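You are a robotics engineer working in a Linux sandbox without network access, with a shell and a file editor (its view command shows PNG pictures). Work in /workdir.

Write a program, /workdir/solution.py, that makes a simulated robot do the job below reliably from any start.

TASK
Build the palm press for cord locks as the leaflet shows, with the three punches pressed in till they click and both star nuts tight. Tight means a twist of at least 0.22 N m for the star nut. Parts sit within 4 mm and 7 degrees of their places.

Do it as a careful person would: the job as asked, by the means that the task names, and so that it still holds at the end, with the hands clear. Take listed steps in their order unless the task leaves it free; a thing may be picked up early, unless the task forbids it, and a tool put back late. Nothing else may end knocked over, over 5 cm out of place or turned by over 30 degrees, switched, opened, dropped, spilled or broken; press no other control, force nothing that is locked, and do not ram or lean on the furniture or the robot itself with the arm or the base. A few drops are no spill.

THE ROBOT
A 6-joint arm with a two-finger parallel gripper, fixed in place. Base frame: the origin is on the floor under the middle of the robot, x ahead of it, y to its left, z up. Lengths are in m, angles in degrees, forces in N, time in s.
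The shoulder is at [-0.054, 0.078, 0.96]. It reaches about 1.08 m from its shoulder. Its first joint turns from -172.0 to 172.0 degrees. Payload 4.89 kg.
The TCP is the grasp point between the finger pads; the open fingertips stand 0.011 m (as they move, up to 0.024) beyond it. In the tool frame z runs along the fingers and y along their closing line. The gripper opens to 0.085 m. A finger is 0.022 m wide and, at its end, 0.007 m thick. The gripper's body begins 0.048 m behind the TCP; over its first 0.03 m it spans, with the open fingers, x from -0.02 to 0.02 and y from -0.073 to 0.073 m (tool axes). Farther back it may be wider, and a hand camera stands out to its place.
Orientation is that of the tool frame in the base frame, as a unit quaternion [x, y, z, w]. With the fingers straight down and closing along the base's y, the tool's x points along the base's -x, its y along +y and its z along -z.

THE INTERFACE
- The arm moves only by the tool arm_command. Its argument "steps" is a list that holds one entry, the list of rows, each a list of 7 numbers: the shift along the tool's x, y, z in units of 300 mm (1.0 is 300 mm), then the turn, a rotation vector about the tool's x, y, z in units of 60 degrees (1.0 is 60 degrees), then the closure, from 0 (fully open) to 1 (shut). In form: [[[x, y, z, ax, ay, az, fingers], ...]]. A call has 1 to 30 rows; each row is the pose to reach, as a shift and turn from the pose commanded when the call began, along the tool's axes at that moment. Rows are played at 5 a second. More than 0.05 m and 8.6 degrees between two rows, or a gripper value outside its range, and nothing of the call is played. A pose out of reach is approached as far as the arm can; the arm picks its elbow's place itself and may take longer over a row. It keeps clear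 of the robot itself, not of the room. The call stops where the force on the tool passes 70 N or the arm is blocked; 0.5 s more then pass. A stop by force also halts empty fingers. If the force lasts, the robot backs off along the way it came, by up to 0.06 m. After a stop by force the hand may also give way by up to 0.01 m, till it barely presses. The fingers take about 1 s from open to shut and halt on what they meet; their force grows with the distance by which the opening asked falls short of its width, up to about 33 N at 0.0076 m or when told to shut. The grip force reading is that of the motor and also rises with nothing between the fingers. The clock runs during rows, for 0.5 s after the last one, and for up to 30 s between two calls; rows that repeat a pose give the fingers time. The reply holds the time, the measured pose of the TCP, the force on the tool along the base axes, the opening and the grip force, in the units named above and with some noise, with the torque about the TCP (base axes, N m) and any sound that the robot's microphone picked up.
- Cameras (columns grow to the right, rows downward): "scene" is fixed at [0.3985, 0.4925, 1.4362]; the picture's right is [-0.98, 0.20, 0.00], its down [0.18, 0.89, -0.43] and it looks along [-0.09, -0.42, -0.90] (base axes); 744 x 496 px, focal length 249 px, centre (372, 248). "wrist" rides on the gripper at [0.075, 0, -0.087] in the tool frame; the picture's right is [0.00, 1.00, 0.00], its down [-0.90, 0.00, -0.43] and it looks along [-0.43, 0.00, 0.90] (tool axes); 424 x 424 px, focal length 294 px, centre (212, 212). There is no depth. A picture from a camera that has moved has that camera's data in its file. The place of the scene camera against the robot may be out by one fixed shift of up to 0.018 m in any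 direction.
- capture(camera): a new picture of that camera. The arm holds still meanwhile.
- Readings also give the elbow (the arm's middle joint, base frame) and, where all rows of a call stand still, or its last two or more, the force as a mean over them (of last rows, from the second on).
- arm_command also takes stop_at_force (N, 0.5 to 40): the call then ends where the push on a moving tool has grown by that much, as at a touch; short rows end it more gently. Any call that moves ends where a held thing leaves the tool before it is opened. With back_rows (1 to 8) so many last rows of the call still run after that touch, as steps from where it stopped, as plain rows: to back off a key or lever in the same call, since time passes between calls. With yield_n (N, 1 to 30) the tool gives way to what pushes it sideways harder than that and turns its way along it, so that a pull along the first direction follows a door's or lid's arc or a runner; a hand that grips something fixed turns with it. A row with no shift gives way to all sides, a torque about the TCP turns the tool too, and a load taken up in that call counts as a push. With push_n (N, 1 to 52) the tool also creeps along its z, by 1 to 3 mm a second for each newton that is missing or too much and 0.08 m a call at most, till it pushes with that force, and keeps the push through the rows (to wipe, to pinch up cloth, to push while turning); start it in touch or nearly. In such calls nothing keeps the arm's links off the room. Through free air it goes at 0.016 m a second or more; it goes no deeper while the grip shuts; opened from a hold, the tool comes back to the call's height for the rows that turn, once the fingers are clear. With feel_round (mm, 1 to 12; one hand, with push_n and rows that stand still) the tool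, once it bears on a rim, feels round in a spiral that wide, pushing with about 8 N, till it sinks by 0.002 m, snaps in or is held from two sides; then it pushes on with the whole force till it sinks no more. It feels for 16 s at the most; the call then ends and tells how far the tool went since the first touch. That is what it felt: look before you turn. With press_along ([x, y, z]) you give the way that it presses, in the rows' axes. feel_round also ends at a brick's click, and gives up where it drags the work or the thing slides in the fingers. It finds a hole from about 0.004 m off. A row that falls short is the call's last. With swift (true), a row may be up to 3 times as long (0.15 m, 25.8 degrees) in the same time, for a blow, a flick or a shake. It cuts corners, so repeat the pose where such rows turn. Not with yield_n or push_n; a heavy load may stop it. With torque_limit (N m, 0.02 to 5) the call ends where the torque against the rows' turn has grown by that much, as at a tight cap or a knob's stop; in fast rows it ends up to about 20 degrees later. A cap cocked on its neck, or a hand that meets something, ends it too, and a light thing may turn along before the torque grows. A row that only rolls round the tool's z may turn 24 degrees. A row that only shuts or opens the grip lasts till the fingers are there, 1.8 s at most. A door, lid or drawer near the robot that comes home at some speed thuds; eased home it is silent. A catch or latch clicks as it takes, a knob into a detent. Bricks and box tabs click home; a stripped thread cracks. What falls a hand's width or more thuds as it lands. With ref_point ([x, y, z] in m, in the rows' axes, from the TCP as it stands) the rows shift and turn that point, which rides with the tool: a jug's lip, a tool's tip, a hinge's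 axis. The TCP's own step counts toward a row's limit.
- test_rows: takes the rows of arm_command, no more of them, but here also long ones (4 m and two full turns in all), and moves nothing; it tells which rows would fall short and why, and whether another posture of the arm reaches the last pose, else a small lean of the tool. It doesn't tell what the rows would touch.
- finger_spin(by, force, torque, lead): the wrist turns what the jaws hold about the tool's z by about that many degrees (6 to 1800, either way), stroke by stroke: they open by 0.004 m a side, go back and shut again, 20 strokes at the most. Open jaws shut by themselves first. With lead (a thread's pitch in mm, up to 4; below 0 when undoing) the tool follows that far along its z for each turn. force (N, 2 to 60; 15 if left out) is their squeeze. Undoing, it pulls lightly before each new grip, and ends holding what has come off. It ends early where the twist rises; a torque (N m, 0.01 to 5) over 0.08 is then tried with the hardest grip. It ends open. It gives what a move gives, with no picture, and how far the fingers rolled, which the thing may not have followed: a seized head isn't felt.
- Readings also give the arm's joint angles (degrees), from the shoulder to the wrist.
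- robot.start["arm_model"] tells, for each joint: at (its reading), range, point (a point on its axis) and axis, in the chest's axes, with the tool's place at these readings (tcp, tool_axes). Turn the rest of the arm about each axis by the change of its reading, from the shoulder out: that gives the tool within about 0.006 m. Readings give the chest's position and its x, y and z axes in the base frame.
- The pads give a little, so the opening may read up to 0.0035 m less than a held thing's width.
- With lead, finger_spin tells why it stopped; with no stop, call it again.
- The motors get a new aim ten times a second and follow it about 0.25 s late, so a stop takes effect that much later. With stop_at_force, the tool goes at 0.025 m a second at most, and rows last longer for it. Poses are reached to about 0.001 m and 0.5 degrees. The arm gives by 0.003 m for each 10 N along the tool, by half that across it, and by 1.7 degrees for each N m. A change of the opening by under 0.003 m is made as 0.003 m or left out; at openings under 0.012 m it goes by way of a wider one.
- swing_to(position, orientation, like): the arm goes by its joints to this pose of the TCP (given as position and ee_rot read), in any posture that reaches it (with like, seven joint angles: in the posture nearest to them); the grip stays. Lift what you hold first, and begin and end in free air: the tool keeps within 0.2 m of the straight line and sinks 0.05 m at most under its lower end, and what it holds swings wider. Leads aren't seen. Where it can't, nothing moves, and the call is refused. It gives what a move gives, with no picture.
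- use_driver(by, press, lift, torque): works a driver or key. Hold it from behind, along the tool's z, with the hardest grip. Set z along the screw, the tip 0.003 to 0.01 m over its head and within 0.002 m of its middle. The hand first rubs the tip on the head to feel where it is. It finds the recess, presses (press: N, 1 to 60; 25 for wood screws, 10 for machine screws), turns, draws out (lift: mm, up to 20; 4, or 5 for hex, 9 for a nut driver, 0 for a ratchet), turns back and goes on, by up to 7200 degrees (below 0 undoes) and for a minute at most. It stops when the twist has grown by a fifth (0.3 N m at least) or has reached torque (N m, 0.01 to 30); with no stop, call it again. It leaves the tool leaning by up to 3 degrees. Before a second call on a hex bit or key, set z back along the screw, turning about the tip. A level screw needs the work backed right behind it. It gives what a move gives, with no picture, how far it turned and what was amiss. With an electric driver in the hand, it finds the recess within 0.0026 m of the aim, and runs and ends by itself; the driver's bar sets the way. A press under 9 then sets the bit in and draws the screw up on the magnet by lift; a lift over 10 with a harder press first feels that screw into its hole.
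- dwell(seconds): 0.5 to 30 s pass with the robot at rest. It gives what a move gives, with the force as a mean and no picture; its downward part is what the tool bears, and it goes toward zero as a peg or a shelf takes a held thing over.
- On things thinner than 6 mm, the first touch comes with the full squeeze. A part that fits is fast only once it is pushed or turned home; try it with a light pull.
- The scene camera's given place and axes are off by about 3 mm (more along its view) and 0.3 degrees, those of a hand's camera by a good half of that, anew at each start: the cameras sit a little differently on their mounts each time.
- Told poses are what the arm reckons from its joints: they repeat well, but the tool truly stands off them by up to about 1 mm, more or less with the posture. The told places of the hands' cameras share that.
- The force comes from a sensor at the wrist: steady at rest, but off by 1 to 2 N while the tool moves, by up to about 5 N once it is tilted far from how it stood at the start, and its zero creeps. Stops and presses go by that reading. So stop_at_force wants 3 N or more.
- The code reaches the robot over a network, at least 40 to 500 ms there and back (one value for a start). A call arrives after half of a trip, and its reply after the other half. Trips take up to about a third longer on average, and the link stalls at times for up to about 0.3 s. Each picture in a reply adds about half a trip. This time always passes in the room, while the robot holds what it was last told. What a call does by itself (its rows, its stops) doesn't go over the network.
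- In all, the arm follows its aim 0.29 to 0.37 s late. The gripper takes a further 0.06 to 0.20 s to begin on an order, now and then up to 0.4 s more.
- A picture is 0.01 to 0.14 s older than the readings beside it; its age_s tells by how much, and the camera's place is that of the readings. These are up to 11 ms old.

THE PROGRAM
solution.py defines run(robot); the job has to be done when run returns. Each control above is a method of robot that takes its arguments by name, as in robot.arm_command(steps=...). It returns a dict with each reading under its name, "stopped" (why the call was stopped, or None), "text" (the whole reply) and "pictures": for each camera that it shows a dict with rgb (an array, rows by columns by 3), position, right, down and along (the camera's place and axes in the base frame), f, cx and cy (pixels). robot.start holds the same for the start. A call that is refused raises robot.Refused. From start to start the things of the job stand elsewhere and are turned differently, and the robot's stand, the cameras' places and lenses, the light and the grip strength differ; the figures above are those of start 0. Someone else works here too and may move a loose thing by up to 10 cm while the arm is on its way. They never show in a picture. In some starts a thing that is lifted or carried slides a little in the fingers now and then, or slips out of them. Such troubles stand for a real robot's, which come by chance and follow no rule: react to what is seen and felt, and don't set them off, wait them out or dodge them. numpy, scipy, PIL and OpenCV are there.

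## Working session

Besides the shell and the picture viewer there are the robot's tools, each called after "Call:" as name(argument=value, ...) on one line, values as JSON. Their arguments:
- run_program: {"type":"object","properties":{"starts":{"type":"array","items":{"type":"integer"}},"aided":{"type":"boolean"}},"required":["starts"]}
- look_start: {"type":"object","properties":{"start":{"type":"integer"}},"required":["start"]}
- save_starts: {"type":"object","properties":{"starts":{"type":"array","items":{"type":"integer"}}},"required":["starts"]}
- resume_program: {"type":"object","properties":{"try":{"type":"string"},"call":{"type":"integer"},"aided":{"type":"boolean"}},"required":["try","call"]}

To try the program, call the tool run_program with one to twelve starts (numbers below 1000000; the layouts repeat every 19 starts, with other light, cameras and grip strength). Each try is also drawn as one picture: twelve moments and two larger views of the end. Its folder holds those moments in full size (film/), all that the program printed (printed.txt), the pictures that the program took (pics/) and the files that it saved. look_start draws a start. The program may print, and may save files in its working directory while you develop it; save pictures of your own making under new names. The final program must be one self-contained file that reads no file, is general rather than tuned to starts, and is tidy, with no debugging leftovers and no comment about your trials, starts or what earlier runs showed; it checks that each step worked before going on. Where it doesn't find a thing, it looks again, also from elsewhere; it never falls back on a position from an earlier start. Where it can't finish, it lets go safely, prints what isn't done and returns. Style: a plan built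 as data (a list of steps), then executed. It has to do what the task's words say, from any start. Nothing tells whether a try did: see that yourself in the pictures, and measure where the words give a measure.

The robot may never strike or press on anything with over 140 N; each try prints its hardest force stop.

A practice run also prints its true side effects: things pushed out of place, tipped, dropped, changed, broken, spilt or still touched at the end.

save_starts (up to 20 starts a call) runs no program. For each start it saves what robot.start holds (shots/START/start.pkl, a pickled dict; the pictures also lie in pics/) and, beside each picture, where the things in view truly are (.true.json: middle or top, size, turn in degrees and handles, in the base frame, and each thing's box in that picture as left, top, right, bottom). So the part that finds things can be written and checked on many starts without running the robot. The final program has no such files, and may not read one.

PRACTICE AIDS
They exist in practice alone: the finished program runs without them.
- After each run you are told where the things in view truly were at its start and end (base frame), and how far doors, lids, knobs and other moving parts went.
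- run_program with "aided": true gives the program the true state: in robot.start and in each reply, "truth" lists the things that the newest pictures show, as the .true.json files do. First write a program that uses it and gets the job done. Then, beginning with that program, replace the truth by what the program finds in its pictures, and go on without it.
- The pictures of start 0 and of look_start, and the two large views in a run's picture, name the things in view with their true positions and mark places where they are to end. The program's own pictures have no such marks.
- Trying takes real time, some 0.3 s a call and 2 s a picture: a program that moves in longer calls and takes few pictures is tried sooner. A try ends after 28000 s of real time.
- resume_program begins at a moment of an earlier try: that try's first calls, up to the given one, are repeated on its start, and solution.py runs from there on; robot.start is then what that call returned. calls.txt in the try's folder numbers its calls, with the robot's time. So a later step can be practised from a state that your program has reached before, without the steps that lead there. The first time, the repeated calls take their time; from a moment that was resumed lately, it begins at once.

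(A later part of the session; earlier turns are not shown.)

```bash
cd /workdir && cat src/80_build*
```

```text
# ---------------------------------------------------------------- building

TIGHT, PITCH = .3, 1.25
TOUCH = 4
ATTEMPTS = 14
# Steps by which a part that bears on a rim feels for its hole: along the camera's line of sight, and across it.
PECKS = np.array(sorted(((.7 * i + .35 * (j % 2), .6 * j) for i in range(-5, 6) for j in range(-3, 4)),
                        key=lambda step: np.hypot(step[0], 1.7 * step[1]))[:33])
GUIDES = {'punch': 'ram', 'rod': 'bridge'}


class Builder:
    """Carries out the steps of the plan."""

    def __init__(self, robot):
        self.arm = Arm(robot)
        self.watcher = Watcher(self.arm)
        self.held = self.grip = self.width = None
        self.clicks_before, self.tight = 0, False

    @property
    def scene(self):
        return self.watcher.scene

    @property
    def planner(self):
        return self.watcher.planner

    def survey(self):
        self.watcher.find_work()

    def home(self, kind, at, views=(), but=()):
        """Where a part belongs: over its place on the base, or in its hole in the ram or the bridge."""
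        base = self.scene.base
        guide = next((part for part in self.scene.parts if part.built and part.kind == GUIDES.get(kind)), base)
        frame = self.watcher.locate(guide, views, but) if views else guide.pose
        along = frame[:3, 0] * np.sign(frame[:3, 0] @ base.pose[:3, 0])
        height = frame[2, 3] - guide.middle[2] + base.middle[2] + SEATS[kind].home - SHAPES[kind].bottom
        level = unit(along * [1, 1, 0])
        on_axis = frame[:3, 3] + along * at + frame[:3, 2] * (guide is base) * SEATS[kind].rims[-1]
        return pose(np.c_[level, np.cross(Z, level), Z], [*on_axis[:2], height])

    def fit(self, kind, at):
        """Brings a part of a kind to its place in the press, over as many moves as that takes."""
        self.clicks_before, self.tight, part = self.arm.clicks, False, None
        for _ in range(ATTEMPTS):
            part = part if part in self.scene.parts else self.choose(kind)
            if part is None:
                self.watcher.search_all()
            elif not self.watcher.examine(part):
                self.watcher.search(part.middle)
            elif np.linalg.norm(part.middle - self.home(kind, at)[:3, 3]) < 5 and self.settle(part, at):
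                return
            elif not (move := self.planner.plan(part, self.home(kind, at))):
                self.make_room(part)
                part = None
            elif not self.pick(part, move):
                self.watcher.search(part.middle)
            elif not move.berth.entry:
                self.put_down(move.berth)
            elif self.put_in(at) and self.settle(part, at):
                return
        raise Unfinished(f'no {kind} could be brought to its place')

    def choose(self, kind):
        """The loose part of a kind that lies in the way on the base, or else is surest to be there and has most room."""
        def promise(part):
            room = nearest(self.scene.things([part]), part.skin).mean()
            on_base = (abs(carry(inverse(self.scene.base.pose), part.middle[None])[0, :2]) < SHAPES['base'].slab[:2]).all()
            return 40 * on_base + room + 30 * min(part.merit, .5) - 10 * len(part.misses)
        return max(self.scene.loose(kind), key=promise, default=None)

    def make_room(self, part):
        """Sets aside the loose part that lies nearest to one that cannot be gripped."""
        part.misses.append(np.eye(4))
        others = [other for other in self.scene.loose() if other is not part]
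        other = min(others, key=lambda other: other.distance(part.skin, 70).min() + 15 * len(other.misses), default=None)
        if other and other.distance(part.skin, 70).min() < 60 and self.watcher.examine(other):
            other.misses.append(np.eye(4))
            berth = self.planner.rest(other, abs(other.axis[2]) < .5)
            move = berth and self.planner.move(other, berth, holds(other.kind), 40)
            if move and self.pick(other, move):
                self.put_down(berth)

    def pick(self, part, move):
        """Grips a part and lifts it. Tells whether it is in the hand."""
        arm, hold = self.arm, inverse(part.pose) @ move.tool
        arm.set_opening(move.opening)
        if self.watcher.go(backed(move.tool, HOVER)) or not self.watcher.confirm(part):
            return False
        part.misses.append(move.tool)
        if self.grasp(part, move, part.pose @ hold):
            rises = np.arange(24, 150, 6)
            clear = nearest(self.scene.things([part]), part.skin + Z * rises[:, None, None]).min(1) > 3
            if not arm.line(shifted(arm.aim, Z * rises[clear.argmax()]), 4, stop_at_force=15):
                part.misses.clear()
                return True
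            self.let_go(part.pose)
        return False

    def grasp(self, part, move, tool):
        """Comes down on a part and shuts the fingers. Backs off unless they then hold something of the right width."""
        arm = self.arm
        arm.set_opening(move.opening)
        if gaps(arm.aim, backed(tool, HOVER))[0] > 8:
            self.watcher.go(backed(tool, HOVER))
        arm.play([backed(tool, rise) for rise in (*np.arange(HOVER, 6, -4), 6, 4, 2, 0, 0)], stop_at_force=TOUCH + 1)
        if gaps(arm.tool, tool)[0] < 2:
            arm.open_to(0)
            if abs(arm.opening - move.hold.width) < 3.5:
                self.held, self.grip, self.width = part, inverse(tool) @ part.pose, move.hold.width
                return True
            arm.open_to(move.opening)
        arm.line(backed(arm.aim, HOVER), 10)
        return False

    def dropped(self):
        """Whether the part has slipped out. If so, it is looked for."""
        arm, part = self.arm, self.held
        if arm.reading['stopped']:
            arm.play([arm.aim] * 2)
        if arm.opening > self.width / 3:
            return False
        self.held = None
        self.scene.parts.remove(part)
        arm.line(shifted(arm.aim, Z * 20), 10)
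        arm.open_to(self.width + 8)
        self.watcher.search((arm.tool @ self.grip)[:3, 3])
        return True

    def hover(self, berth):
        """Carries the held part over a berth and looks at how it is held. Gives its place, its rise and the views."""
        part = self.held
        for _ in range(3):
            _, place, rise = self.planner.leave(part, self.grip, self.width, berth, 60)
            if place is None:
                break
            load = carry(self.grip, part.shape.skin[::4])
            inward = place[:3, 1] * np.sign(place[:3, 1] @ (self.arm.kinematics.origin - place[:3, 3]))
            views, before = [], self.grip
            for aside in (inward * 50, 0) if part.kind in BARS and berth.entry else (0,):
                stopped = self.watcher.go(shifted(place, aside + Z * (berth.entry + 17)) @ inverse(before), [part], load)
                if self.dropped():
                    return None
                views.append(self.watcher.shoot())
            self.grip = self.watcher.in_hand(part, before, views[-1])
            part.pose = views[-1].tool @ self.grip
            distance, degrees = gaps(before, self.grip)
            if not stopped and distance < 3 and degrees < 5:
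                return place, rise, views

    def let_go(self, resting):
        """Opens the fingers and draws them off the part, which then rests at the given pose."""
        arm = self.arm
        self.held.pose, self.held = resting, None
        arm.open_to(self.width + 8)
        arm.line(backed(arm.aim, HOVER), 8)

    def put_down(self, *berths):
        """Sets the held part on the ground, at the first of the berths that it can reach."""
        for berth in filter(None, berths):
            if self.held and (found := self.hover(berth)):
                place, rise, _ = found
                heights = [12, 8, 5, *np.arange(3, rise - 2, -1)]
                self.arm.play([shifted(place, Z * h) @ inverse(self.grip) for h in heights], stop_at_force=TOUCH)
                if not self.dropped():
                    self.let_go(place)
        if self.held:
            self.set_aside()

    def set_aside(self):
        """Lowers the held part onto free ground, whichever way it is held."""
        arm, part = self.arm, self.held
        spot = next((point for _, point in self.planner.free_spots(part, 1)), part.middle)
        tool = pose(swing(arm.aim[:3, 2], -Z) @ arm.aim[:3, :3], spot)
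        load = carry(self.grip, part.shape.skin[::4])
        tool = shifted(tool, Z * max(load[:, 2].max(), fingertip(self.width)))
        self.watcher.go(shifted(tool, Z * 20), [part], load)
        if not self.dropped():
            arm.line(shifted(tool, -Z * 5), 2, stop_at_force=TOUCH)
            self.let_go(arm.tool @ self.grip)

    def put_in(self, at):
        """Takes the held part to the press and lets go of it there. Tells whether it went in."""
        part, kind, tried = self.held, self.held.kind, []
        for _ in range(3):
            usual = self.home(kind, at)
            found = self.hover(self.planner.seat(kind, usual))
            if not found or any(gaps(self.grip, grip)[0] < .7 for grip in tried):
                break
            place, rise, views = found
            tried.append(self.grip)
            if self.lower(self.home(kind, at, views) @ inverse(usual) @ place, rise):
                if kind == 'nut':
                    self.spin()
                self.let_go(place)
                return True
            if not self.held:
                return False
        if self.held:
            self.put_down(*(self.planner.rest(part, lying) for lying in (kind in TOP_HEAVY, kind not in BARS)))
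        return False

    def lower(self, place, rise):
        """Lowers the held part past its rims, feeling for the hole where it bears on one. Tells whether it is caught."""
        arm, kind = self.arm, self.held.kind
        seat, underside = SEATS[kind], Z[None] * SHAPES[kind].bottom
        rims, lowest = np.array([*seat.rims, seat.home]), seat.home + rise - 1
        floor = carry(place, underside)[0, 2] - seat.home
        across = unit(arm.aim[:3, 1] * [1, 1, 0])

        def height():
            return carry(arm.tool @ self.grip, underside)[0, 2] - floor

        for count, peck in enumerate(PECKS @ [np.cross(across, Z), across]):
            twisted = place @ pose(turn(Z, (0, .35, -.35)[count % 3] * (kind in BARS)))
            heights = [min(height() + 2.2, rims[0] + 10)]
            while heights[-1] > lowest:
                heights.append(max(lowest, heights[-1] - np.clip(abs(heights[-1] - rims).min() - 1.5, .8, 4.5)))
            tools = [shifted(twisted, peck + Z * (h - seat.home)) @ inverse(self.grip) for h in heights]
            lifted = [shifted(arm.aim, Z * 2.2), tools[0]] if count else []
            arm.play([*lifted, *tools], stop_at_force=TOUCH)
            if self.dropped():
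                return False
            if height() < seat.caught:
                return True
        arm.line(shifted(arm.aim, Z * (rims[0] + 16 - height())), 4, stop_at_force=15)
        return False

    def inspect(self, part, at):
        """Looks for a part along its way into the press. Gives how far it is from its place, if it is there at all."""
        seat, home = SEATS[part.kind], self.home(part.kind, at)
        part.pose = home
        views = self.watcher.close_views(part, .8 * self.scene.base.pose[:3, 1])
        self.watcher.follow_base(views, [part])
        home, fits = self.home(part.kind, at, views, [part]), []
        for rise in np.arange(0, seat.rims[0] - seat.home + 15, 28):
            part.pose = shifted(home, Z * rise)
            fits.append(refit(part, views, self.scene))
            if fits[-1].merit > SURE_MERIT:
                break
        best = max(fits, key=lambda fit: fit.merit)
        part.pose, part.merit = self.home(part.kind, at) @ inverse(home) @ best.pose, best.merit
        if part.merit > LEAST_MERIT and np.linalg.norm((best.middle - home[:3, 3])[:2]) < 3.6 and angle(part.axis, Z) < 7:
            return best.middle[2] - home[2, 3]

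    def settle(self, part, at):
        """Checks that a part sits in its place, and helps a bush or a nut the rest of the way."""
        for _ in range(4):
            rise = self.inspect(part, at)
            if rise is not None and abs(rise) < SEATS[part.kind].slack and (part.kind != 'nut' or self.tight):
                part.pose, part.built = levelled(part.pose), True
                return True
            if rise is None or part.kind not in ('bush', 'nut') or rise > 14:
                return False
            if part.kind == 'bush':
                self.centre_ram()
            elif self.grasp_in_place(part, at):
                if self.tight:
                    self.arm.note(self.arm.robot.finger_spin(by=-360, force=15, lead=-PITCH))
                self.spin()
                self.let_go(part.pose)
        return False

    def grasp_in_place(self, part, at):
        move = self.planner.move(part, self.planner.seat(part.kind, self.home(part.kind, at)), seat_holds(part.kind), 30)
        return move and self.grasp(part, move, move.tool)

    def centre_ram(self):
        """Moves the ram about on its springs, so that a bush that stands on it drops into its hole."""
        ram = next(part for part in self.scene.parts if part.kind == 'ram')
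        if self.inspect(ram, 0) is not None and self.grasp_in_place(ram, 0):
            home = self.home('ram', 0)
            home = home @ pose(turn(Z, 180 * (home[:3, 0] @ ram.pose[:3, 0] < 0)), Z * (ram.middle[2] - home[2, 3]))
            rounds = np.linspace(0, 3, 40)
            spiral = pose(p=turn(Z, 360 * rounds) @ X * rounds[:, None] * .5)
            self.arm.play(home @ [np.eye(4), *spiral, np.eye(4), np.eye(4)] @ inverse(self.grip), stop_at_force=TOUCH + 2)
            self.let_go(home)

    def spin(self):
        """Turns the nut between the fingers down its stud, till it has twice in a row withstood the twist."""
        stops = []
        while len(stops) < 8 and stops[-2:] != [True, True]:
            stopped = self.arm.note(self.arm.robot.finger_spin(by=1800, force=15, torque=TIGHT, lead=PITCH))
            stops.append('torque' in (stopped or ''))
            if stopped and not stops[-1]:
                break
        self.tight = stops[-2:] == [True, True]

    def press(self, at):
        """Pushes a punch down with the shut fingertips, harder and harder till it clicks."""
        arm = self.arm
        punch = min((part for part in self.scene.parts if part.built and part.kind == 'punch'),
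                    key=lambda part: np.linalg.norm(part.middle - self.home('punch', at)[:3, 3]))
        tools = pose(turn(Z, np.arange(0, 360, 15)) @ DOWN, punch.middle + Z * (punch.shape.top + fingertip(0)))
        cost = self.planner.strain(tools) + self.planner.crowding(shifted(tools, -Z * 5), 0, [punch])
        tool = tools[(cost + gaps(tools, arm.aim)[1] / 200).argmin()]
        for _ in range(3):
            if arm.clicks > self.clicks_before:
                return
            arm.set_opening(0)
            self.watcher.go(shifted(tool, Z * 15))
            arm.line(shifted(tool, -Z * 4), 1.5, stop_at_force=TOUCH)
            for force in (20, 32, 43, 52):
                if arm.clicks == self.clicks_before:
                    arm.play([arm.aim] * 10, push_n=force)
            arm.line(shifted(tool, Z * 35), 6, 2)
        if arm.clicks == self.clicks_before:
            raise Unfinished('a punch does not click')

    def stand_clear(self):
        """Puts down whatever is held and lifts the hand well away from the work."""
        if self.held:
            self.set_aside()
        if self.scene:
            self.watcher.go(self.planner.raised(self.arm.aim, self.scene.table + 300))


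PLAN = [
    ('find the base and the parts', Builder.survey),
    *[('put a nest cup into its pocket', Builder.fit, 'cup', at) for at in (0, -NEST, NEST)],
    *[('put a stop collar onto its post', Builder.fit, 'collar', at) for at in (-POST, POST)],
    *[('put a die spring onto its post', Builder.fit, 'spring', at) for at in (-POST, POST)],
    ('lay the ram onto the springs', Builder.fit, 'ram', 0),
    *[('put a guide bush into the ram', Builder.fit, 'bush', at) for at in (-POST, POST)],
    *[step for at in (0, -NEST, NEST) for step in (('put a punch into the ram', Builder.fit, 'punch', at),
                                                   ('press that punch till it clicks', Builder.press, at))],
    ('lay the bridge onto the posts', Builder.fit, 'bridge', 0),
    *[('screw a star nut tight', Builder.fit, 'nut', at) for at in (-POST, POST)],
    ('put the push rod through the bridge', Builder.fit, 'rod', 0),
]


def run(robot):
    builder, steps = Builder(robot), list(PLAN)
    try:
        while steps:
            _, action, *details = steps[0]
            action(builder, *details)
            steps.pop(0)
        print('The press is built.')
    except (Unfinished, robot.Refused) as reason:
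        print(f'Stopped: {reason}. Not done: ' + '; '.join(step[0] for step in steps))
    builder.stand_clear()
```

```bash
cd /workdir && cat src/50_scene* src/55_find*
```

```text
# ---------------------------------------------------------------- the scene

KIT = {'ram': 1, 'bridge': 1, 'rod': 1, 'spring': 2, 'cup': 3, 'collar': 2, 'bush': 2, 'nut': 2, 'punch': 3}
BARS = ('ram', 'bridge')
REVERSIBLE = ('collar', 'spring', 'ram', 'bridge')
RACK_ON_BOARD = pose(p=(-245, -70, 0))


@dataclass(eq=False)
class Thing:
    kind: str
    pose: np.ndarray
    merit: float = 1.
    built: bool = False
    views: list = field(default_factory=list)
    misses: list = field(default_factory=list)

    @property
    def shape(self):
        return SHAPES[self.kind]

    @property
    def middle(self):
        return self.pose[:3, 3]

    @property
    def axis(self):
        return self.pose[:3, 2]

    @property
    def skin(self):
        return carry(self.pose, self.shape.skin)

    def distance(self, points, within=25):
        """The distance of points from the thing, or `within` where they are clearly farther."""
        corners = carry(self.pose, self.shape.corners)
        low, high = corners.min(0) - within, corners.max(0) + within
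        result = np.full(points.shape[:-1], within, np.float32)
        near = np.logical_and.reduce([(points[..., k] > low[k]) & (points[..., k] < high[k]) for k in range(3)])
        if near.any():
            result[near] = self.shape.distance(carry(inverse(self.pose).astype(np.float32), points[near]))
        return result


def nearest(things, points, radii=0.):
    """The gap between balls and the nearest of the things, up to 20 mm."""
    within = 20 + np.max(radii)
    low, high = np.array([(points[..., k].min(), points[..., k].max()) for k in range(3)]).T
    gap = np.full(points.shape[:-1], within, np.float32)
    for thing in things:
        if np.linalg.norm(thing.middle.clip(low, high) - thing.middle) < thing.shape.reach + within:
            gap = np.minimum(gap, thing.distance(points, within))
    return np.minimum(gap - radii, 20)


class Scene:
    """The board with its rack and base, the parts that were found, and the room that other things take."""

    CELL = 8.
    SPAN = 640.

    def __init__(self, board, rack, base):
        self.board, self.rack, self.base = board, rack, base
        self.parts = []
        self.on_table = self.bulky = self.clutter = None

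    @property
    def centre(self):
        return self.board.middle - Z * BOARD_THICKNESS

    @property
    def table(self):
        return self.centre[2]

    def things(self, but=()):
        return [thing for thing in (self.rack, self.base, *self.parts) if thing not in but]

    def loose(self, kind=None):
        return [part for part in self.parts if not part.built and kind in (None, part.kind)]

    def missing(self):
        """How many parts of each kind are not accounted for."""
        counts = {kind: count - sum(part.kind == kind for part in self.parts) for kind, count in KIT.items()}
        return {kind: count for kind, count in counts.items() if count}

    def screens(self, but=()):
        return [(thing.shape, thing.pose) for thing in self.things(but) if thing.built]

    def ground(self, points, radii=0.):
        """The gap between balls and the table or the board."""
        return np.minimum(points[..., 2] - radii - self.table, nearest([self.board], points, radii))

    def distance(self, points, but=()):
        return np.minimum(self.ground(points), nearest(self.things(but), points))

    def _cells(self, points):
        cells = np.round((points - self.centre + [self.SPAN, self.SPAN, 0]) / self.CELL).astype(int)
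        return tuple(np.moveaxis(np.clip(cells, 0, np.array(self.clutter.shape) - 1), -1, 0))

    def clutter_distance(self, points):
        above = np.maximum(points[..., 2] - self.table - self.CELL * self.clutter.shape[2], 0)
        return np.maximum(self.clutter[self._cells(points)], np.where(above > 0, above, -np.inf))

    def over_table(self, points):
        return self.on_table[self._cells(points)[:2]]

    def crowded(self, points):
        """Whether points lie over something much larger than a part."""
        return self.bulky[self._cells(points)[:2]]

    def carve(self, views):
        """Maps the other things: what stands where no view sees through to the table or the board."""
        ground = grid(self.centre, self.SPAN, self.CELL)
        levels = np.arange(40) * self.CELL
        clear = np.zeros(ground.shape[:2] + levels.shape, bool)
        for view in views:
            bare = ((view.paint[0] > 128) | (view.paint[1] > 128)) * view.past_hand
            bare = cv2.erode(bare, np.ones((3, 3)))
            for k, level in enumerate(levels[levels < view.eye[2] - self.table - 40]):
                clear[..., k] |= view.read(bare, view.project(ground + Z * (level + 2))) > 0
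        green = gather(views, ground)[PAINTS.index('table')] > .6
        patches, count = ndimage.label(ndimage.binary_opening(green, iterations=2))
        green = np.isin(patches, np.nonzero(np.bincount(patches.ravel())[1:] > 150)[0] + 1)
        hull = cv2.convexHull(np.argwhere(green)[:, ::-1].astype(np.int32))
        self.on_table = cv2.fillConvexPoly(np.zeros(green.shape, np.uint8), hull, 1) > 0
        known = np.min([nearest([self.board, *self.things()], ground + Z * level) for level in (8, 22)], 0) < 12
        taken = ndimage.binary_opening(~clear[..., 0] & self.on_table & ~known, np.ones((3, 3)))
        self.bulky = ndimage.binary_dilation(ndimage.binary_opening(taken, np.ones((8, 8))))
        solid = np.logical_and.accumulate(~clear, -1) & taken[..., None]
        solid[0, 0, -1] = True
        beyond, within = (ndimage.distance_transform_edt(cells).astype(np.float32) for cells in (~solid, solid))
        self.clutter = self.CELL * (beyond - within + solid - .5)


def gather(views, points):
    """For each paint, its mean odds at the points over the views that show them."""
    total, weight = 0, 1e-3
    for view in views:
        pixels = view.project(points)
        share = view.read(view.trust, pixels) * np.float32(300 / (view.eye[2] - points[0, 0, 2])) ** 2
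        total, weight = total + share * np.array([view.read(layer, pixels) for layer in view.paint]), weight + share
    return (total / weight / 255).astype(np.float32)


# ---------------------------------------------------------------- finding things

USUAL_TABLE = 750.
LEAST_MERIT = .22


def blobs(odds, against, points, shape):
    """The places (contrast, point, yaw) where a shape's slab, or else a disc, has most odds and least against it around."""
    step = points[1, 0, 0] - points[0, 0, 0]
    half = shape.slab[:2] if shape.slab else (shape.radius,)
    rim = 12 + max(half) / 12
    around = grid(np.zeros(3), step * np.ceil((np.linalg.norm(half) + rim) / step), step)
    yaws = np.arange(0, 180, 6. if shape.slab else 180.)
    contrast = []
    for yaw in yaws:
        local = abs(around @ turn(Z, yaw))
        gap = outside(local[..., 0] - half[0], local[..., 1] - half[1]) if shape.slab else np.hypot(
            local[..., 0], local[..., 1]) - shape.radius
        inner, outer = gap < 0, (gap > 4) & (gap < rim)
        contrast.append(cv2.filter2D(odds, -1, inner / inner.sum()) - cv2.filter2D(against, -1, outer / outer.sum()))
    best, which = np.max(contrast, 0), np.argmax(contrast, 0)
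    tops = np.argwhere((best == ndimage.maximum_filter(best, 2 * int(min(half) / step * .6) + 1)) & (best > .05))
    return sorted(((best[i, j], points[i, j], yaws[which[i, j]]) for i, j in tops), key=lambda top: -top[0])[:40]


def attitudes(kind, yaw=0):
    """Rotations that cover all the ways in which a part may lie."""
    if kind in BARS:
        angles = itertools.product(yaw + np.array([-2.4, -.8, .8, 2.4]), (-4, 0, 4), (-22, -11, 0, 11, 22, 90))
        return Rotation.from_euler('ZYX', list(angles), degrees=True).as_matrix()
    step = 11.25 if kind == 'rod' else 22.5
    tilts = np.arange(0, 91 if kind in (*REVERSIBLE, 'rod') else 181, step)
    angles = [(bearing, tilt, spin - bearing) for tilt in tilts for spin in ((0, 20, 40) if kind == 'nut' else (0,))
              for bearing in spread(0, 360, .7 * step / (np.sin(np.radians(tilt)) + 1e-3))]
    return Rotation.from_euler('ZYZ', angles, degrees=True).as_matrix()


def nearest_views(views, point, count=4):
    return sorted((view for view in views if view.shows(point)), key=lambda view: np.linalg.norm(view.eye - point))[:count]


def at_rest(shape, poses, scene, but, slack):
    """How likely (0 to 1) a part is to lie so: it must touch something, and should not be about to topple."""
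    skin = carry(poses, np.r_[shape.skin[::3], shape.creases])
    gaps = scene.distance(skin, but)
    least = gaps.min(1)
    spans = (skin - poses[:, None, :3, 3]) @ (turn(Z, np.arange(0, 360, 45)) @ X).T
    overhang = -np.where((gaps < least[:, None] + 2)[..., None], spans, -99).max(1).min(1)
    return np.interp(overhang, [1, 9], [1, .7]) / (1 + (np.maximum(abs(least) - 1, 0) / slack) ** 2)


def best_fit(kind, poses, views, scene, but=()):
    """Refines guesses at a part's pose, and gives the one that goes best with the views and rests on something."""
    shape = SHAPES[kind]
    screens = scene.screens(but)
    poses, fit = scan(shape, poses, views, screens=screens)
    poses = poses[np.argsort(-fit)[:12]]
    for reaches, keep in (((2.5, 2, 1.5), 3), ((1.5, 1, 1, 1), 1)):
        poses = refine(shape, poses, views, reaches, screens=screens)
        share, evidence, painted = judge(shape, poses, views, screens=screens)
        likely = np.minimum(1, .25 + painted) * at_rest(shape, poses, scene, but, 4 * reaches[-1])
        best = np.argsort(-evidence * likely)[:keep]
        poses, merit = poses[best], (share * likely)[best]
    if kind in REVERSIBLE and poses[0, 2, 2] < 0:
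        poses = poses @ pose(turn(X, 180))
    return Thing(kind, poses[0], merit[0])


def refit(part, views, scene):
    """The best fit of a part's kind about where the part is thought to be."""
    shape = part.shape
    turns = attitudes(part.kind, np.degrees(np.arctan2(part.pose[1, 0], part.pose[0, 0])))
    return best_fit(part.kind, pose(turns, carry(part.pose, shape.mark[None]) - turns @ shape.mark), views, scene, [part])


def overlap(a, b):
    """The share of the smaller thing's skin that lies well inside the other."""
    a, b = sorted((a, b), key=lambda thing: thing.shape.reach)
    inside = b.shape.distance(carry(inverse(b.pose), a.skin), solid=not b.shape.slab) < -1
    return max(inside.mean(), float(np.linalg.norm(a.middle - b.middle) < 7))


def find_parts(wanted, views, scene, centre, span, heights=(20,)):
    """Looks in a square of the table for the wanted numbers of parts, and adds those it finds to the scene."""
    maps = [(points, gather(views, points)) for points in (
        grid([*centre[:2], scene.table + height], span, 4) for height in (*heights, *[84] * ('rod' in wanted)))]
    found = []
    for kind, count in wanted.items():
        shape = SHAPES[kind]
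        places = []
        for points, odds in maps if kind == 'rod' else maps[:len(heights)]:
            own = odds[PAINTS.index(shape.paint)] * scene.over_table(points)
            ground = np.maximum(odds[:2].sum(0), nearest(scene.things(), points) < 8)
            against = .6 * own + .4 * (1 - np.minimum(ground, 1))
            places += blobs(own * (1 - .6 * scene.crowded(points) * (kind not in BARS)), against, points, shape)
        places = [place for place in sorted(places, key=lambda place: -place[0])
                  if all(part.distance(place[1]) > 3 for part in scene.parts if part.shape.paint == shape.paint)]
        places = places[:(2 + count + 4 * (shape.paint in ('black', 'brass'))) * (1 if kind in BARS else 2)]
        for _, point, yaw in places:
            near = nearest_views(views, point)
            if len(near) > 1:
                turns = attitudes(kind, yaw)
                found.append(best_fit(kind, pose(turns, point - turns @ shape.mark), near, scene))
                found[-1].merit *= 1 - .4 * scene.crowded(found[-1].skin).mean() * (kind not in BARS)
    wanted = dict(wanted)
    for part in sorted(found, key=lambda part: -part.merit):
        if part.merit > LEAST_MERIT and wanted[part.kind] and all(overlap(part, other) < .08 for other in scene.parts):
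            scene.parts.append(part)
            wanted[part.kind] -= 1
    return found


def find_board(views):
    """Finds the board as a patch that is not table, then the base in its middle and the rack at one end."""
    points = grid([600, 0, USUAL_TABLE + BOARD_THICKNESS], 900, 10)
    seen = np.any([view.shows(points) for view in views], 0)
    odds = np.where(seen, 1 - gather(views, points)[PAINTS.index('table')], .5)
    for _, point, yaw in blobs(odds, odds, points, SHAPES['board'])[:3]:
        ray = (point - views[0].eye) / (point - views[0].eye)[2]
        guesses = np.array([pose(turn(Z, yaw), point + ray * rise) for rise in range(-60, 61, 15)])
        level = np.diag([0, 0, 0, 1e8, 1e8, 0])
        boards = refine(SHAPES['board'], guesses, views, (30, 20, 12, 8, 5, 3), level)
        bases = refine(SHAPES['base'], boards, views, (8, 5, 3, 2), level)
        share = judge(SHAPES['base'], bases, views)[0]
        if share.max() > .3:
            base = bases[share.argmax()]
            ways = np.array([base, base @ pose(turn(Z, 180))])
            racks = refine(SHAPES['rack'], ways @ RACK_ON_BOARD, views, (6, 4, 3, 2), level + np.diag([0, 0, 99, 0, 0, 0]))
            way = judge(SHAPES['rack'], racks, views)[0].argmax()
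            return Scene(Thing('board', ways[way].copy()), Thing('rack', racks[way], built=True), Thing('base', ways[way], built=True))
```

```bash
cd /workdir && cat src/60_plan*
```

```text
# ---------------------------------------------------------------- planning moves and grasps

@dataclass(frozen=True)
class Seat:
    """How a kind of part goes in, as heights of the part's underside above the board."""
    home: float
    rims: tuple
    caught: float
    slack: float = 3.


RAM_TOP, BRIDGE_TOP = 77, SHOULDER + 11.6

# A part comes down past its rims to its home. Once it is caught, it slides home by itself when let go.
# It counts as home when it is seen within the slack of that height.
SEATS = {
    'cup': Seat(POCKET_FLOOR, (PLATE_TOP,), PLATE_TOP - 4.5),
    'collar': Seat(PLATE_TOP, (STUD_TOP, SHOULDER), SHOULDER - 14),
    'spring': Seat(30, (STUD_TOP, SHOULDER), SHOULDER - 14, 6),
    'ram': Seat(RAM_TOP - 11.6, (STUD_TOP, SHOULDER), RAM_TOP - 6),
    'bush': Seat(RAM_TOP - 9.8, (STUD_TOP, SHOULDER, RAM_TOP), SHOULDER - 20),
    'punch': Seat(RAM_TOP - 22, (RAM_TOP,), RAM_TOP - 9),
    'bridge': Seat(SHOULDER, (STUD_TOP,), SHOULDER + 9),
    'nut': Seat(BRIDGE_TOP, (STUD_TOP,), STUD_TOP - 2.5, 2),
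    'rod': Seat(RAM_TOP + 10, (BRIDGE_TOP,), BRIDGE_TOP - 18, 4),
}

# Where each kind can be gripped: (width, lower end, upper end) along its axis.
GRIPS = {
    'cup': [(27.9, -10.9, 10.9)], 'collar': [(28.8, -5.2, 5.2)], 'spring': [(25, -16.8, 16.8)],
    'bush': [(27, .2, 9.6), (19.4, -9.6, .2)], 'punch': [(20, 6, 16)], 'nut': [(35, -3, 8)], 'rod': [(38, 22.5, 34)],
    'ram': [(38, -5.8, 5.8)], 'bridge': [(30, -5.8, 5.8)],
}
LYING_TILT = {'punch': 78.5, 'rod': 79., 'bush': 69.}
TOP_HEAVY = ('punch', 'rod')
HOVER = 32.


@functools.lru_cache(None)
def hand_balls(opening):
    """Balls (centres, radii) in the tool frame that fill out the gripper and its camera."""
    tip, *links = finger_boxes(opening)
    sided = [(*tip, 0, 4.4)] + [(*box, r, 1.4 * r) for box, r in zip(links, (3.5, 6, 8, 9.5))]
    single = [((-56, -22, -128), (-28, 22, -82), 11, 14), ((62, -18, -120), (98, 18, -85), 11, 14),
              ((35, -10, -118), (66, 10, -96), 10, 14), ((-40, -40, -170), (40, 40, -80), 40, 12)]
    balls = []
    for count, (low, high, r, step) in enumerate(sided + single):
        lines = [np.linspace(a + r, b - r, int(np.ceil(max(b - a - 2 * r, 0) / step)) + 1) for a, b in zip(low, high)]
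        for side in (1, -1) if count < len(sided) else (1,):
            balls += [(x, side * y, z, r) for x, y, z in itertools.product(*lines)]
    balls = np.array(balls, np.float32)
    return balls[:, :3], balls[:, 3]


@dataclass
class Hold:
    """A way to grip a part: the tool's pose in the part's frame."""
    tool: np.ndarray
    width: float
    cost: float


@functools.lru_cache(None)
def holds(kind):
    """The ways to grip a kind of part across its axis, each to be tried at several bearings about that axis."""
    found = []
    slants = (0, 12, 24, 36) if kind in BARS else (0, 15, 30, 38, 45, 52, 60, 75, 90, 105, 120, 135, 150, 165, 180)
    for (width, low, high), slant in itertools.product(GRIPS[kind], sorted({*slants, *(-s for s in slants[1:-1])})):
        R = turn(Y, slant) @ DOWN
        line = np.linspace(low, high, 41)[:, None] * Z - Z * (low + high) / 2
        asides = (0, -22, 22, -45, 45) if kind in BARS else (0, -3.5, 3.5, -7, 7)
        for aside, depth in itertools.product(asides, (-10, -6, -3, 0, 1.5, 3, 5, 8, 12)):
            middle = np.array([0 if kind in BARS else aside, 0, fingertip(width) - depth])
            x, _, z = np.moveaxis((line + X * np.array([0, -2, 2, -4, 4])[:, None, None]) @ R + middle, -1, 0)
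            on_pad = (abs(x) < FINGER_HALF_WIDTH - .7) & (z < fingertip(width) - .7) & (z > fingertip(width) - 34)
            contact, *if_misplaced = on_pad.mean(1) * (high - low)
            tool = pose(R, Z * (low + high) / 2 + X * aside * (kind in BARS) - R @ middle)
            centres, radii = hand_balls(round(width + 3))
            if contact > 3.9 and (SHAPES[kind].distance(carry(tool, centres)) - radii).min() > .9:
                cost = max(0, min(high - low, 14) - contact) ** 2 / 14 + abs(aside) / (15 if kind in BARS else 10)
                cost += 2 * np.square(np.maximum(1 - np.array(if_misplaced) / min(contact, 7), 0)).sum()
                found.append(Hold(tool, width, cost + .3 * (slant > 0) + 2 * (width < GRIPS[kind][0][0])))
    return found


def seat_holds(kind):
    """The holds by which a part can be built in: a nut has to turn about the tool's own axis."""
    return [hold for hold in holds(kind) if kind != 'nut' or abs(hold.tool[0, 2:]).sum() < .01]


def end_holds(kind):
    """The ways to grip a round part by its two ends, for where its sides are hemmed in."""
    shape = SHAPES[kind]
    width, R = shape.top - shape.bottom, np.c_[Y, Z, X]
    return [Hold(pose(R, -R @ [aside, 0, fingertip(width) - depth]), width, 5 + abs(aside) / 4)
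            for aside, depth in itertools.product((0, -4, 4, -7, 7), (2, 4, 7))] if width < 40 and not shape.slab else []


def bearings(kind):
    """The turns about its own axis that leave a part the same to the fingers."""
    return pose(turn(Z, np.arange(0, 360, 180 if kind in BARS else 60 if kind == 'nut' else 15)))


def backed(tools, distance):
    """Tool poses drawn back from a part as nearly upward as the open fingers allow."""
    y = tools[..., :3, 1]
    return shifted(tools, distance * unit(Z - y * y[..., 2:]))


def aimed(turns, lens, target, distance):
    """Tool poses from which the camera sees the target a little above the middle of its picture."""
    return pose(turns, target - distance * (turns @ lens[:3, :3] @ unit(Z - Y * .17)) - turns @ lens[:3, 3])


def pinch(gap, least, ample):
    """The cost of a narrow gap."""
    return np.where(gap < least, np.inf, 4 * (np.maximum(ample - gap, 0) / (ample - least)) ** 2)


@dataclass
class Berth:
    """Where a part may be put: its poses, each with a cost, and how much higher it may be let go."""
    poses: np.ndarray
    costs: np.ndarray
    rises: np.ndarray
    entry: float
    most_slant: float = 62.


@dataclass
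class Move:
    """How to take a part and where it is bound for."""
    cost: float
    hold: Hold
    tool: np.ndarray
    opening: float
    berth: Berth


class Planner:
    def __init__(self, scene, kinematics):
        self.scene, self.kinematics = scene, kinematics

    def gaps(self, tools, opening, but=(), load=None):
        """For each tool pose, the least gap of the hand, arm and load to the ground, to known things, to other things."""
        centres, radii = hand_balls(round(opening))
        if load is not None:
            centres, radii = np.r_[centres, load], np.r_[radii, np.zeros(len(load))]
        _, links, thickness = self.kinematics.chain(self.kinematics.solve(tools)[0])
        scene, found = self.scene, []
        for points, r in ((carry(tools, centres).astype(np.float32), radii), (links, thickness)):
            found.append([scene.ground(points, r).min(-1), nearest(scene.things(but), points, r).min(-1),
                          (scene.clutter_distance(points) - r).min(-1)])
        return np.min(found, 0)

    def crowding(self, tools, opening, but=()):
        ground, known, other = self.gaps(tools, opening, but)
        return .4 * pinch(ground, 1, 3.5) + pinch(known, 1.2, 6) + .4 * np.maximum(12 - other, 0)

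    def strain(self, tools):
        """The cost of a posture: leaning, and being near the end of a joint's range."""
        lean = angle(tools[..., :3, 2], -Z)
        spare = np.minimum(*(self.kinematics.solve(shifted(tools, Z * rise))[1] for rise in (0, HOVER + 10)))
        return np.where(lean > 66, np.inf, (lean / 42) ** 2 + (np.maximum(lean - 45, 0) / 9) ** 2) + .3 * pinch(spare, 0, 10)

    def raised(self, tool, height):
        """A pose above the tool, drawn in toward the robot as far as its reach demands."""
        inward = unit((self.kinematics.origin - tool[:3, 3]) * [1, 1, 0])
        tries = shifted(tool, Z * max(height - tool[2, 3], 0) + inward * np.arange(0, 241, 20)[:, None])
        return tries[(self.kinematics.solve(tries)[1] > -1).argmax()]

    def route(self, start, goal, opening, but=(), load=None):
        """Rows from start to goal: up, across by the joints and down, no higher than what is in the way demands."""
        best = -np.inf, None
        for height in (0, *np.arange(max(start[2, 3], goal[2, 3]), self.scene.table + 560, 25)):
            a, b = (self.raised(end, height) for end in (start, goal))
            legs = straight(start, a, 8), self.kinematics.sweep(a, b, 14, 4), straight(b, goal, 8)
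            up, across, down = (self.gaps(leg, opening, but, load).min(0) for leg in legs)
            room = min(across.min() - 14, up.min() - min(up[0] - 1, 1), down.min() - min(down[-1] - 1, 1))
            if room > best[0] + .5 or room > 0:
                best = room, (a, b)
            if room > 0:
                break
        a, b = best[1]
        rows = list(self.kinematics.sweep(a, b, 44, 7.5))
        if gaps(start, a)[0] > 1:
            rows = [*straight(start, a), a, *rows]
        return [*rows, b, *straight(b, goal, 30)] if gaps(b, goal)[0] > 1 else rows

    def viewpoint(self, target, distance, lens, here, opening, toward=Z, apart=(), facing=None, but=()):
        """A tool pose that shows the target, best from `toward`, and not from near any direction in `apart`."""
        leans = [(bearing, lean) for lean in range(0, 51, 10) for bearing in spread(0, 360, 600 / (lean + 1e-3))]
        turns = Rotation.from_euler('ZYZ', [(bearing, lean, roll - bearing) for bearing, lean in leans
                                            for roll in range(0, 360, 20)], degrees=True).as_matrix() @ DOWN
        farther = np.array([1, 1.25, 1.55])[:, None]
        tools = aimed(turns, lens, target, (distance * farther)[..., None])
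        back = unit(carry(tools[0], lens[None, :3, 3])[:, 0] - target)
        cost = (angle(back, toward) / 14) ** 2 + sum((np.maximum(50 - angle(back, other), 0) / 8) ** 2 for other in apart)
        if facing is not None:
            cost = cost + (angle(turns[:, :, 0] * [1, 1, 0], facing) / 30) ** 2
        travel = np.linalg.norm(self.kinematics.solve(tools)[0] - self.kinematics.solve(here)[0], axis=-1)
        cost = (cost + 9 * (farther - 1) + self.strain(tools) + .3 * travel).ravel()
        tools, best = tools.reshape(-1, 4, 4), (np.inf, None)
        for batch in np.argsort(cost)[:2400].reshape(-1, 60):
            if cost[batch[0]] >= best[0]:
                break
            eyes = carry(tools[batch], lens[None, :3, 3])
            sight = target + unit(eyes - target) * np.arange(20, 160, 7)[:, None]
            hidden = nearest(self.scene.things(but), sight).min(1)
            total = cost[batch] + pinch(self.gaps(tools[batch], opening).min(0), 10, 18) + np.clip(9 - hidden, 0, 12)
            best = min(best, (total.min(), tools[batch[total.argmin()]]), key=lambda option: option[0])
        return best[1]

    def take(self, part, hold, limit):
        """The best way (cost, tool, opening) to get a hold on a part where it lies."""
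        tools = part.pose @ bearings(part.kind) @ hold.tool
        strain, best = self.strain(tools), (limit, None, None)
        strain += sum(5 * (gaps(tools, missed)[1] < 25) for missed in part.misses)
        for margin, extra in ((10, 0), (5, 2.5)):
            cost = strain + extra
            for rise, opening in ((0, hold.width + margin), (0, hold.width), (12, hold.width + margin),
                                  (HOVER, hold.width + margin), (70, hold.width + margin)):
                open_ = cost < best[0]
                if open_.any():
                    here = self.crowding(backed(tools[open_], rise), opening, [part])
                    cost[open_] = np.maximum(cost[open_], strain[open_] + extra + here)
            if cost.min() < best[0]:
                best = cost.min(), tools[cost.argmin()], hold.width + margin
        return best

    def leave(self, part, grip, width, berth, limit=np.inf):
        """The best way (cost, part's pose, how much higher it is let go) to put down a part held at `grip`."""
        tools = berth.poses @ inverse(grip)
        strain = berth.costs + np.maximum(*(self.strain(shifted(tools, Z * rise)) for rise in (berth.rises[0], berth.entry)))
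        strain[angle(tools[:, :3, 2], -Z) > berth.most_slant] = np.inf
        crowding, best = np.zeros(len(tools)), (limit, None, None)
        for rise in (*np.arange(berth.entry + 36, berth.rises[-1] + 6, -12), *berth.rises[::-1]):
            open_ = strain + crowding < best[0]
            if not open_.any():
                break
            for opening in (width + 8, width) if rise in berth.rises else (width + 8,):
                here = self.crowding(backed(tools[open_], rise), opening, [part])
                crowding[open_] = np.maximum(crowding[open_], here)
            cost = np.where(open_, strain + crowding + rise / 40, np.inf)
            if rise in berth.rises and cost.min() < best[0]:
                best = cost.min(), berth.poses[cost.argmin()], rise
        return best

    def move(self, part, berth, options, limit):
        """The cheapest move of a part to a berth by one of the holds, if there is any under the limit."""
        tools = np.array([hold.tool for hold in options])[:, None]
        taking = self.strain(part.pose @ bearings(part.kind) @ tools).min(1)
        leaving = (self.strain(berth.poses @ tools) + berth.costs).min(1)
        bounds = taking + leaving + [hold.cost for hold in options]
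        best = None
        for k in np.argsort(bounds):
            if bounds[k] >= limit - .3:
                break
            hold = options[k]
            cost, tool, opening = self.take(part, hold, limit - hold.cost - leaving[k])
            if tool is not None:
                rest, place, _ = self.leave(part, inverse(hold.tool), hold.width, berth, limit - hold.cost - cost)
                if place is not None:
                    limit = hold.cost + cost + rest
                    best = Move(limit, hold, tool, opening, berth)
        return best

    def seat(self, kind, home):
        """The berth of a part in the press."""
        seat = SEATS[kind]
        turns = pose(turn(Z, np.arange(0, 360, 180 if kind in BARS else 15)))
        drop = seat.caught - seat.home
        rises = np.array([drop - 2.]) if kind == 'nut' else np.linspace(0, drop - 1, int(np.clip(drop / 2.5, 2, 9)))
        return Berth(home @ turns, np.zeros(len(turns)), rises, seat.rims[0] - seat.home, 3 if kind == 'nut' else 62)

    def free_spots(self, part, count=3):
        """Level places with room around them and well within reach, as (cost, point)."""
        scene = self.scene
        points = grid(scene.centre, 400, 20).reshape(-1, 3)
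        on_board = scene.board.distance(points + Z * 4) < 0
        points[on_board, 2] += BOARD_THICKNESS
        compass = turn(Z, np.arange(0, 360, 30)) @ X
        size = min(part.shape.reach, 48)
        near, far = (points[:, None] + compass * r + Z * 8 for r in (size + 8, size + 40))
        level = abs(scene.ground(near) - 8).max(1) < 1
        level &= scene.over_table(far).all(1) & (scene.clutter_distance(far).min(1) > 20)
        things = scene.things([part])
        level &= (nearest(things, near).min(1) > 8) & (nearest(things, points + Z * 8) > 15)
        radius = np.linalg.norm((points - self.kinematics.origin)[:, :2], axis=1)
        cost = (abs(radius - 620) / 160) ** 2 + (20 - nearest(things, far).mean(1)) / 3 + .7 * ~on_board
        cost += np.maximum(220 - np.linalg.norm(points - scene.centre, axis=1), 0) / 60
        cost = np.where(level, cost + np.linalg.norm(points - part.middle, axis=1) / 500, np.inf)
        spots = []
        while len(spots) < count and np.isfinite(cost.min()):
            spots.append((cost.min(), points[cost.argmin()]))
            cost[np.linalg.norm(points - spots[-1][1], axis=1) < 70] = np.inf
        return spots

    def rest(self, part, lying):
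        """A berth on free ground, where the part stands as it is built in, or lies with its top toward the robot."""
        kind, poses, costs = part.kind, [], []
        for (cost, spot), yaw in itertools.product(self.free_spots(part), range(0, 360, 30)):
            outward = unit((spot - self.kinematics.origin) * [1, 1, 0])
            for roll in range(0, 360, 60 if kind == 'nut' else 30) if lying else (0,):
                R = turn(Z, yaw) @ turn(Y, LYING_TILT.get(kind, 90) * lying) @ turn(Z, roll)
                if not lying or angle(R[:, 2], -outward) < 100:
                    poses.append(pose(R, spot - Z * (part.shape.creases @ R[2]).min()))
                    costs.append(.3 * cost + lying * (angle(R[:, 2], -outward) / 70) ** 2)
        return Berth(np.array(poses), np.array(costs), np.array([0., 1.5]), 0) if poses else None

    def plan(self, part, home):
        """The best next move for a part: straight into the press, or to where it can be gripped afresh."""
        kind = part.kind
        best = self.move(part, self.seat(kind, home), seat_holds(kind), 30)
        detours = [(False, 7)] * (kind not in TOP_HEAVY) + [(True, 11)] * (kind not in BARS)
        for lying, extra in detours:
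            limit = best.cost - extra if best else 40
            berth = self.rest(part, lying) if limit > 1 else None
            move = berth and self.move(part, berth, holds(kind) + end_holds(kind) * lying, limit)
            if move:
                best = move
                best.cost += extra
        return best
```

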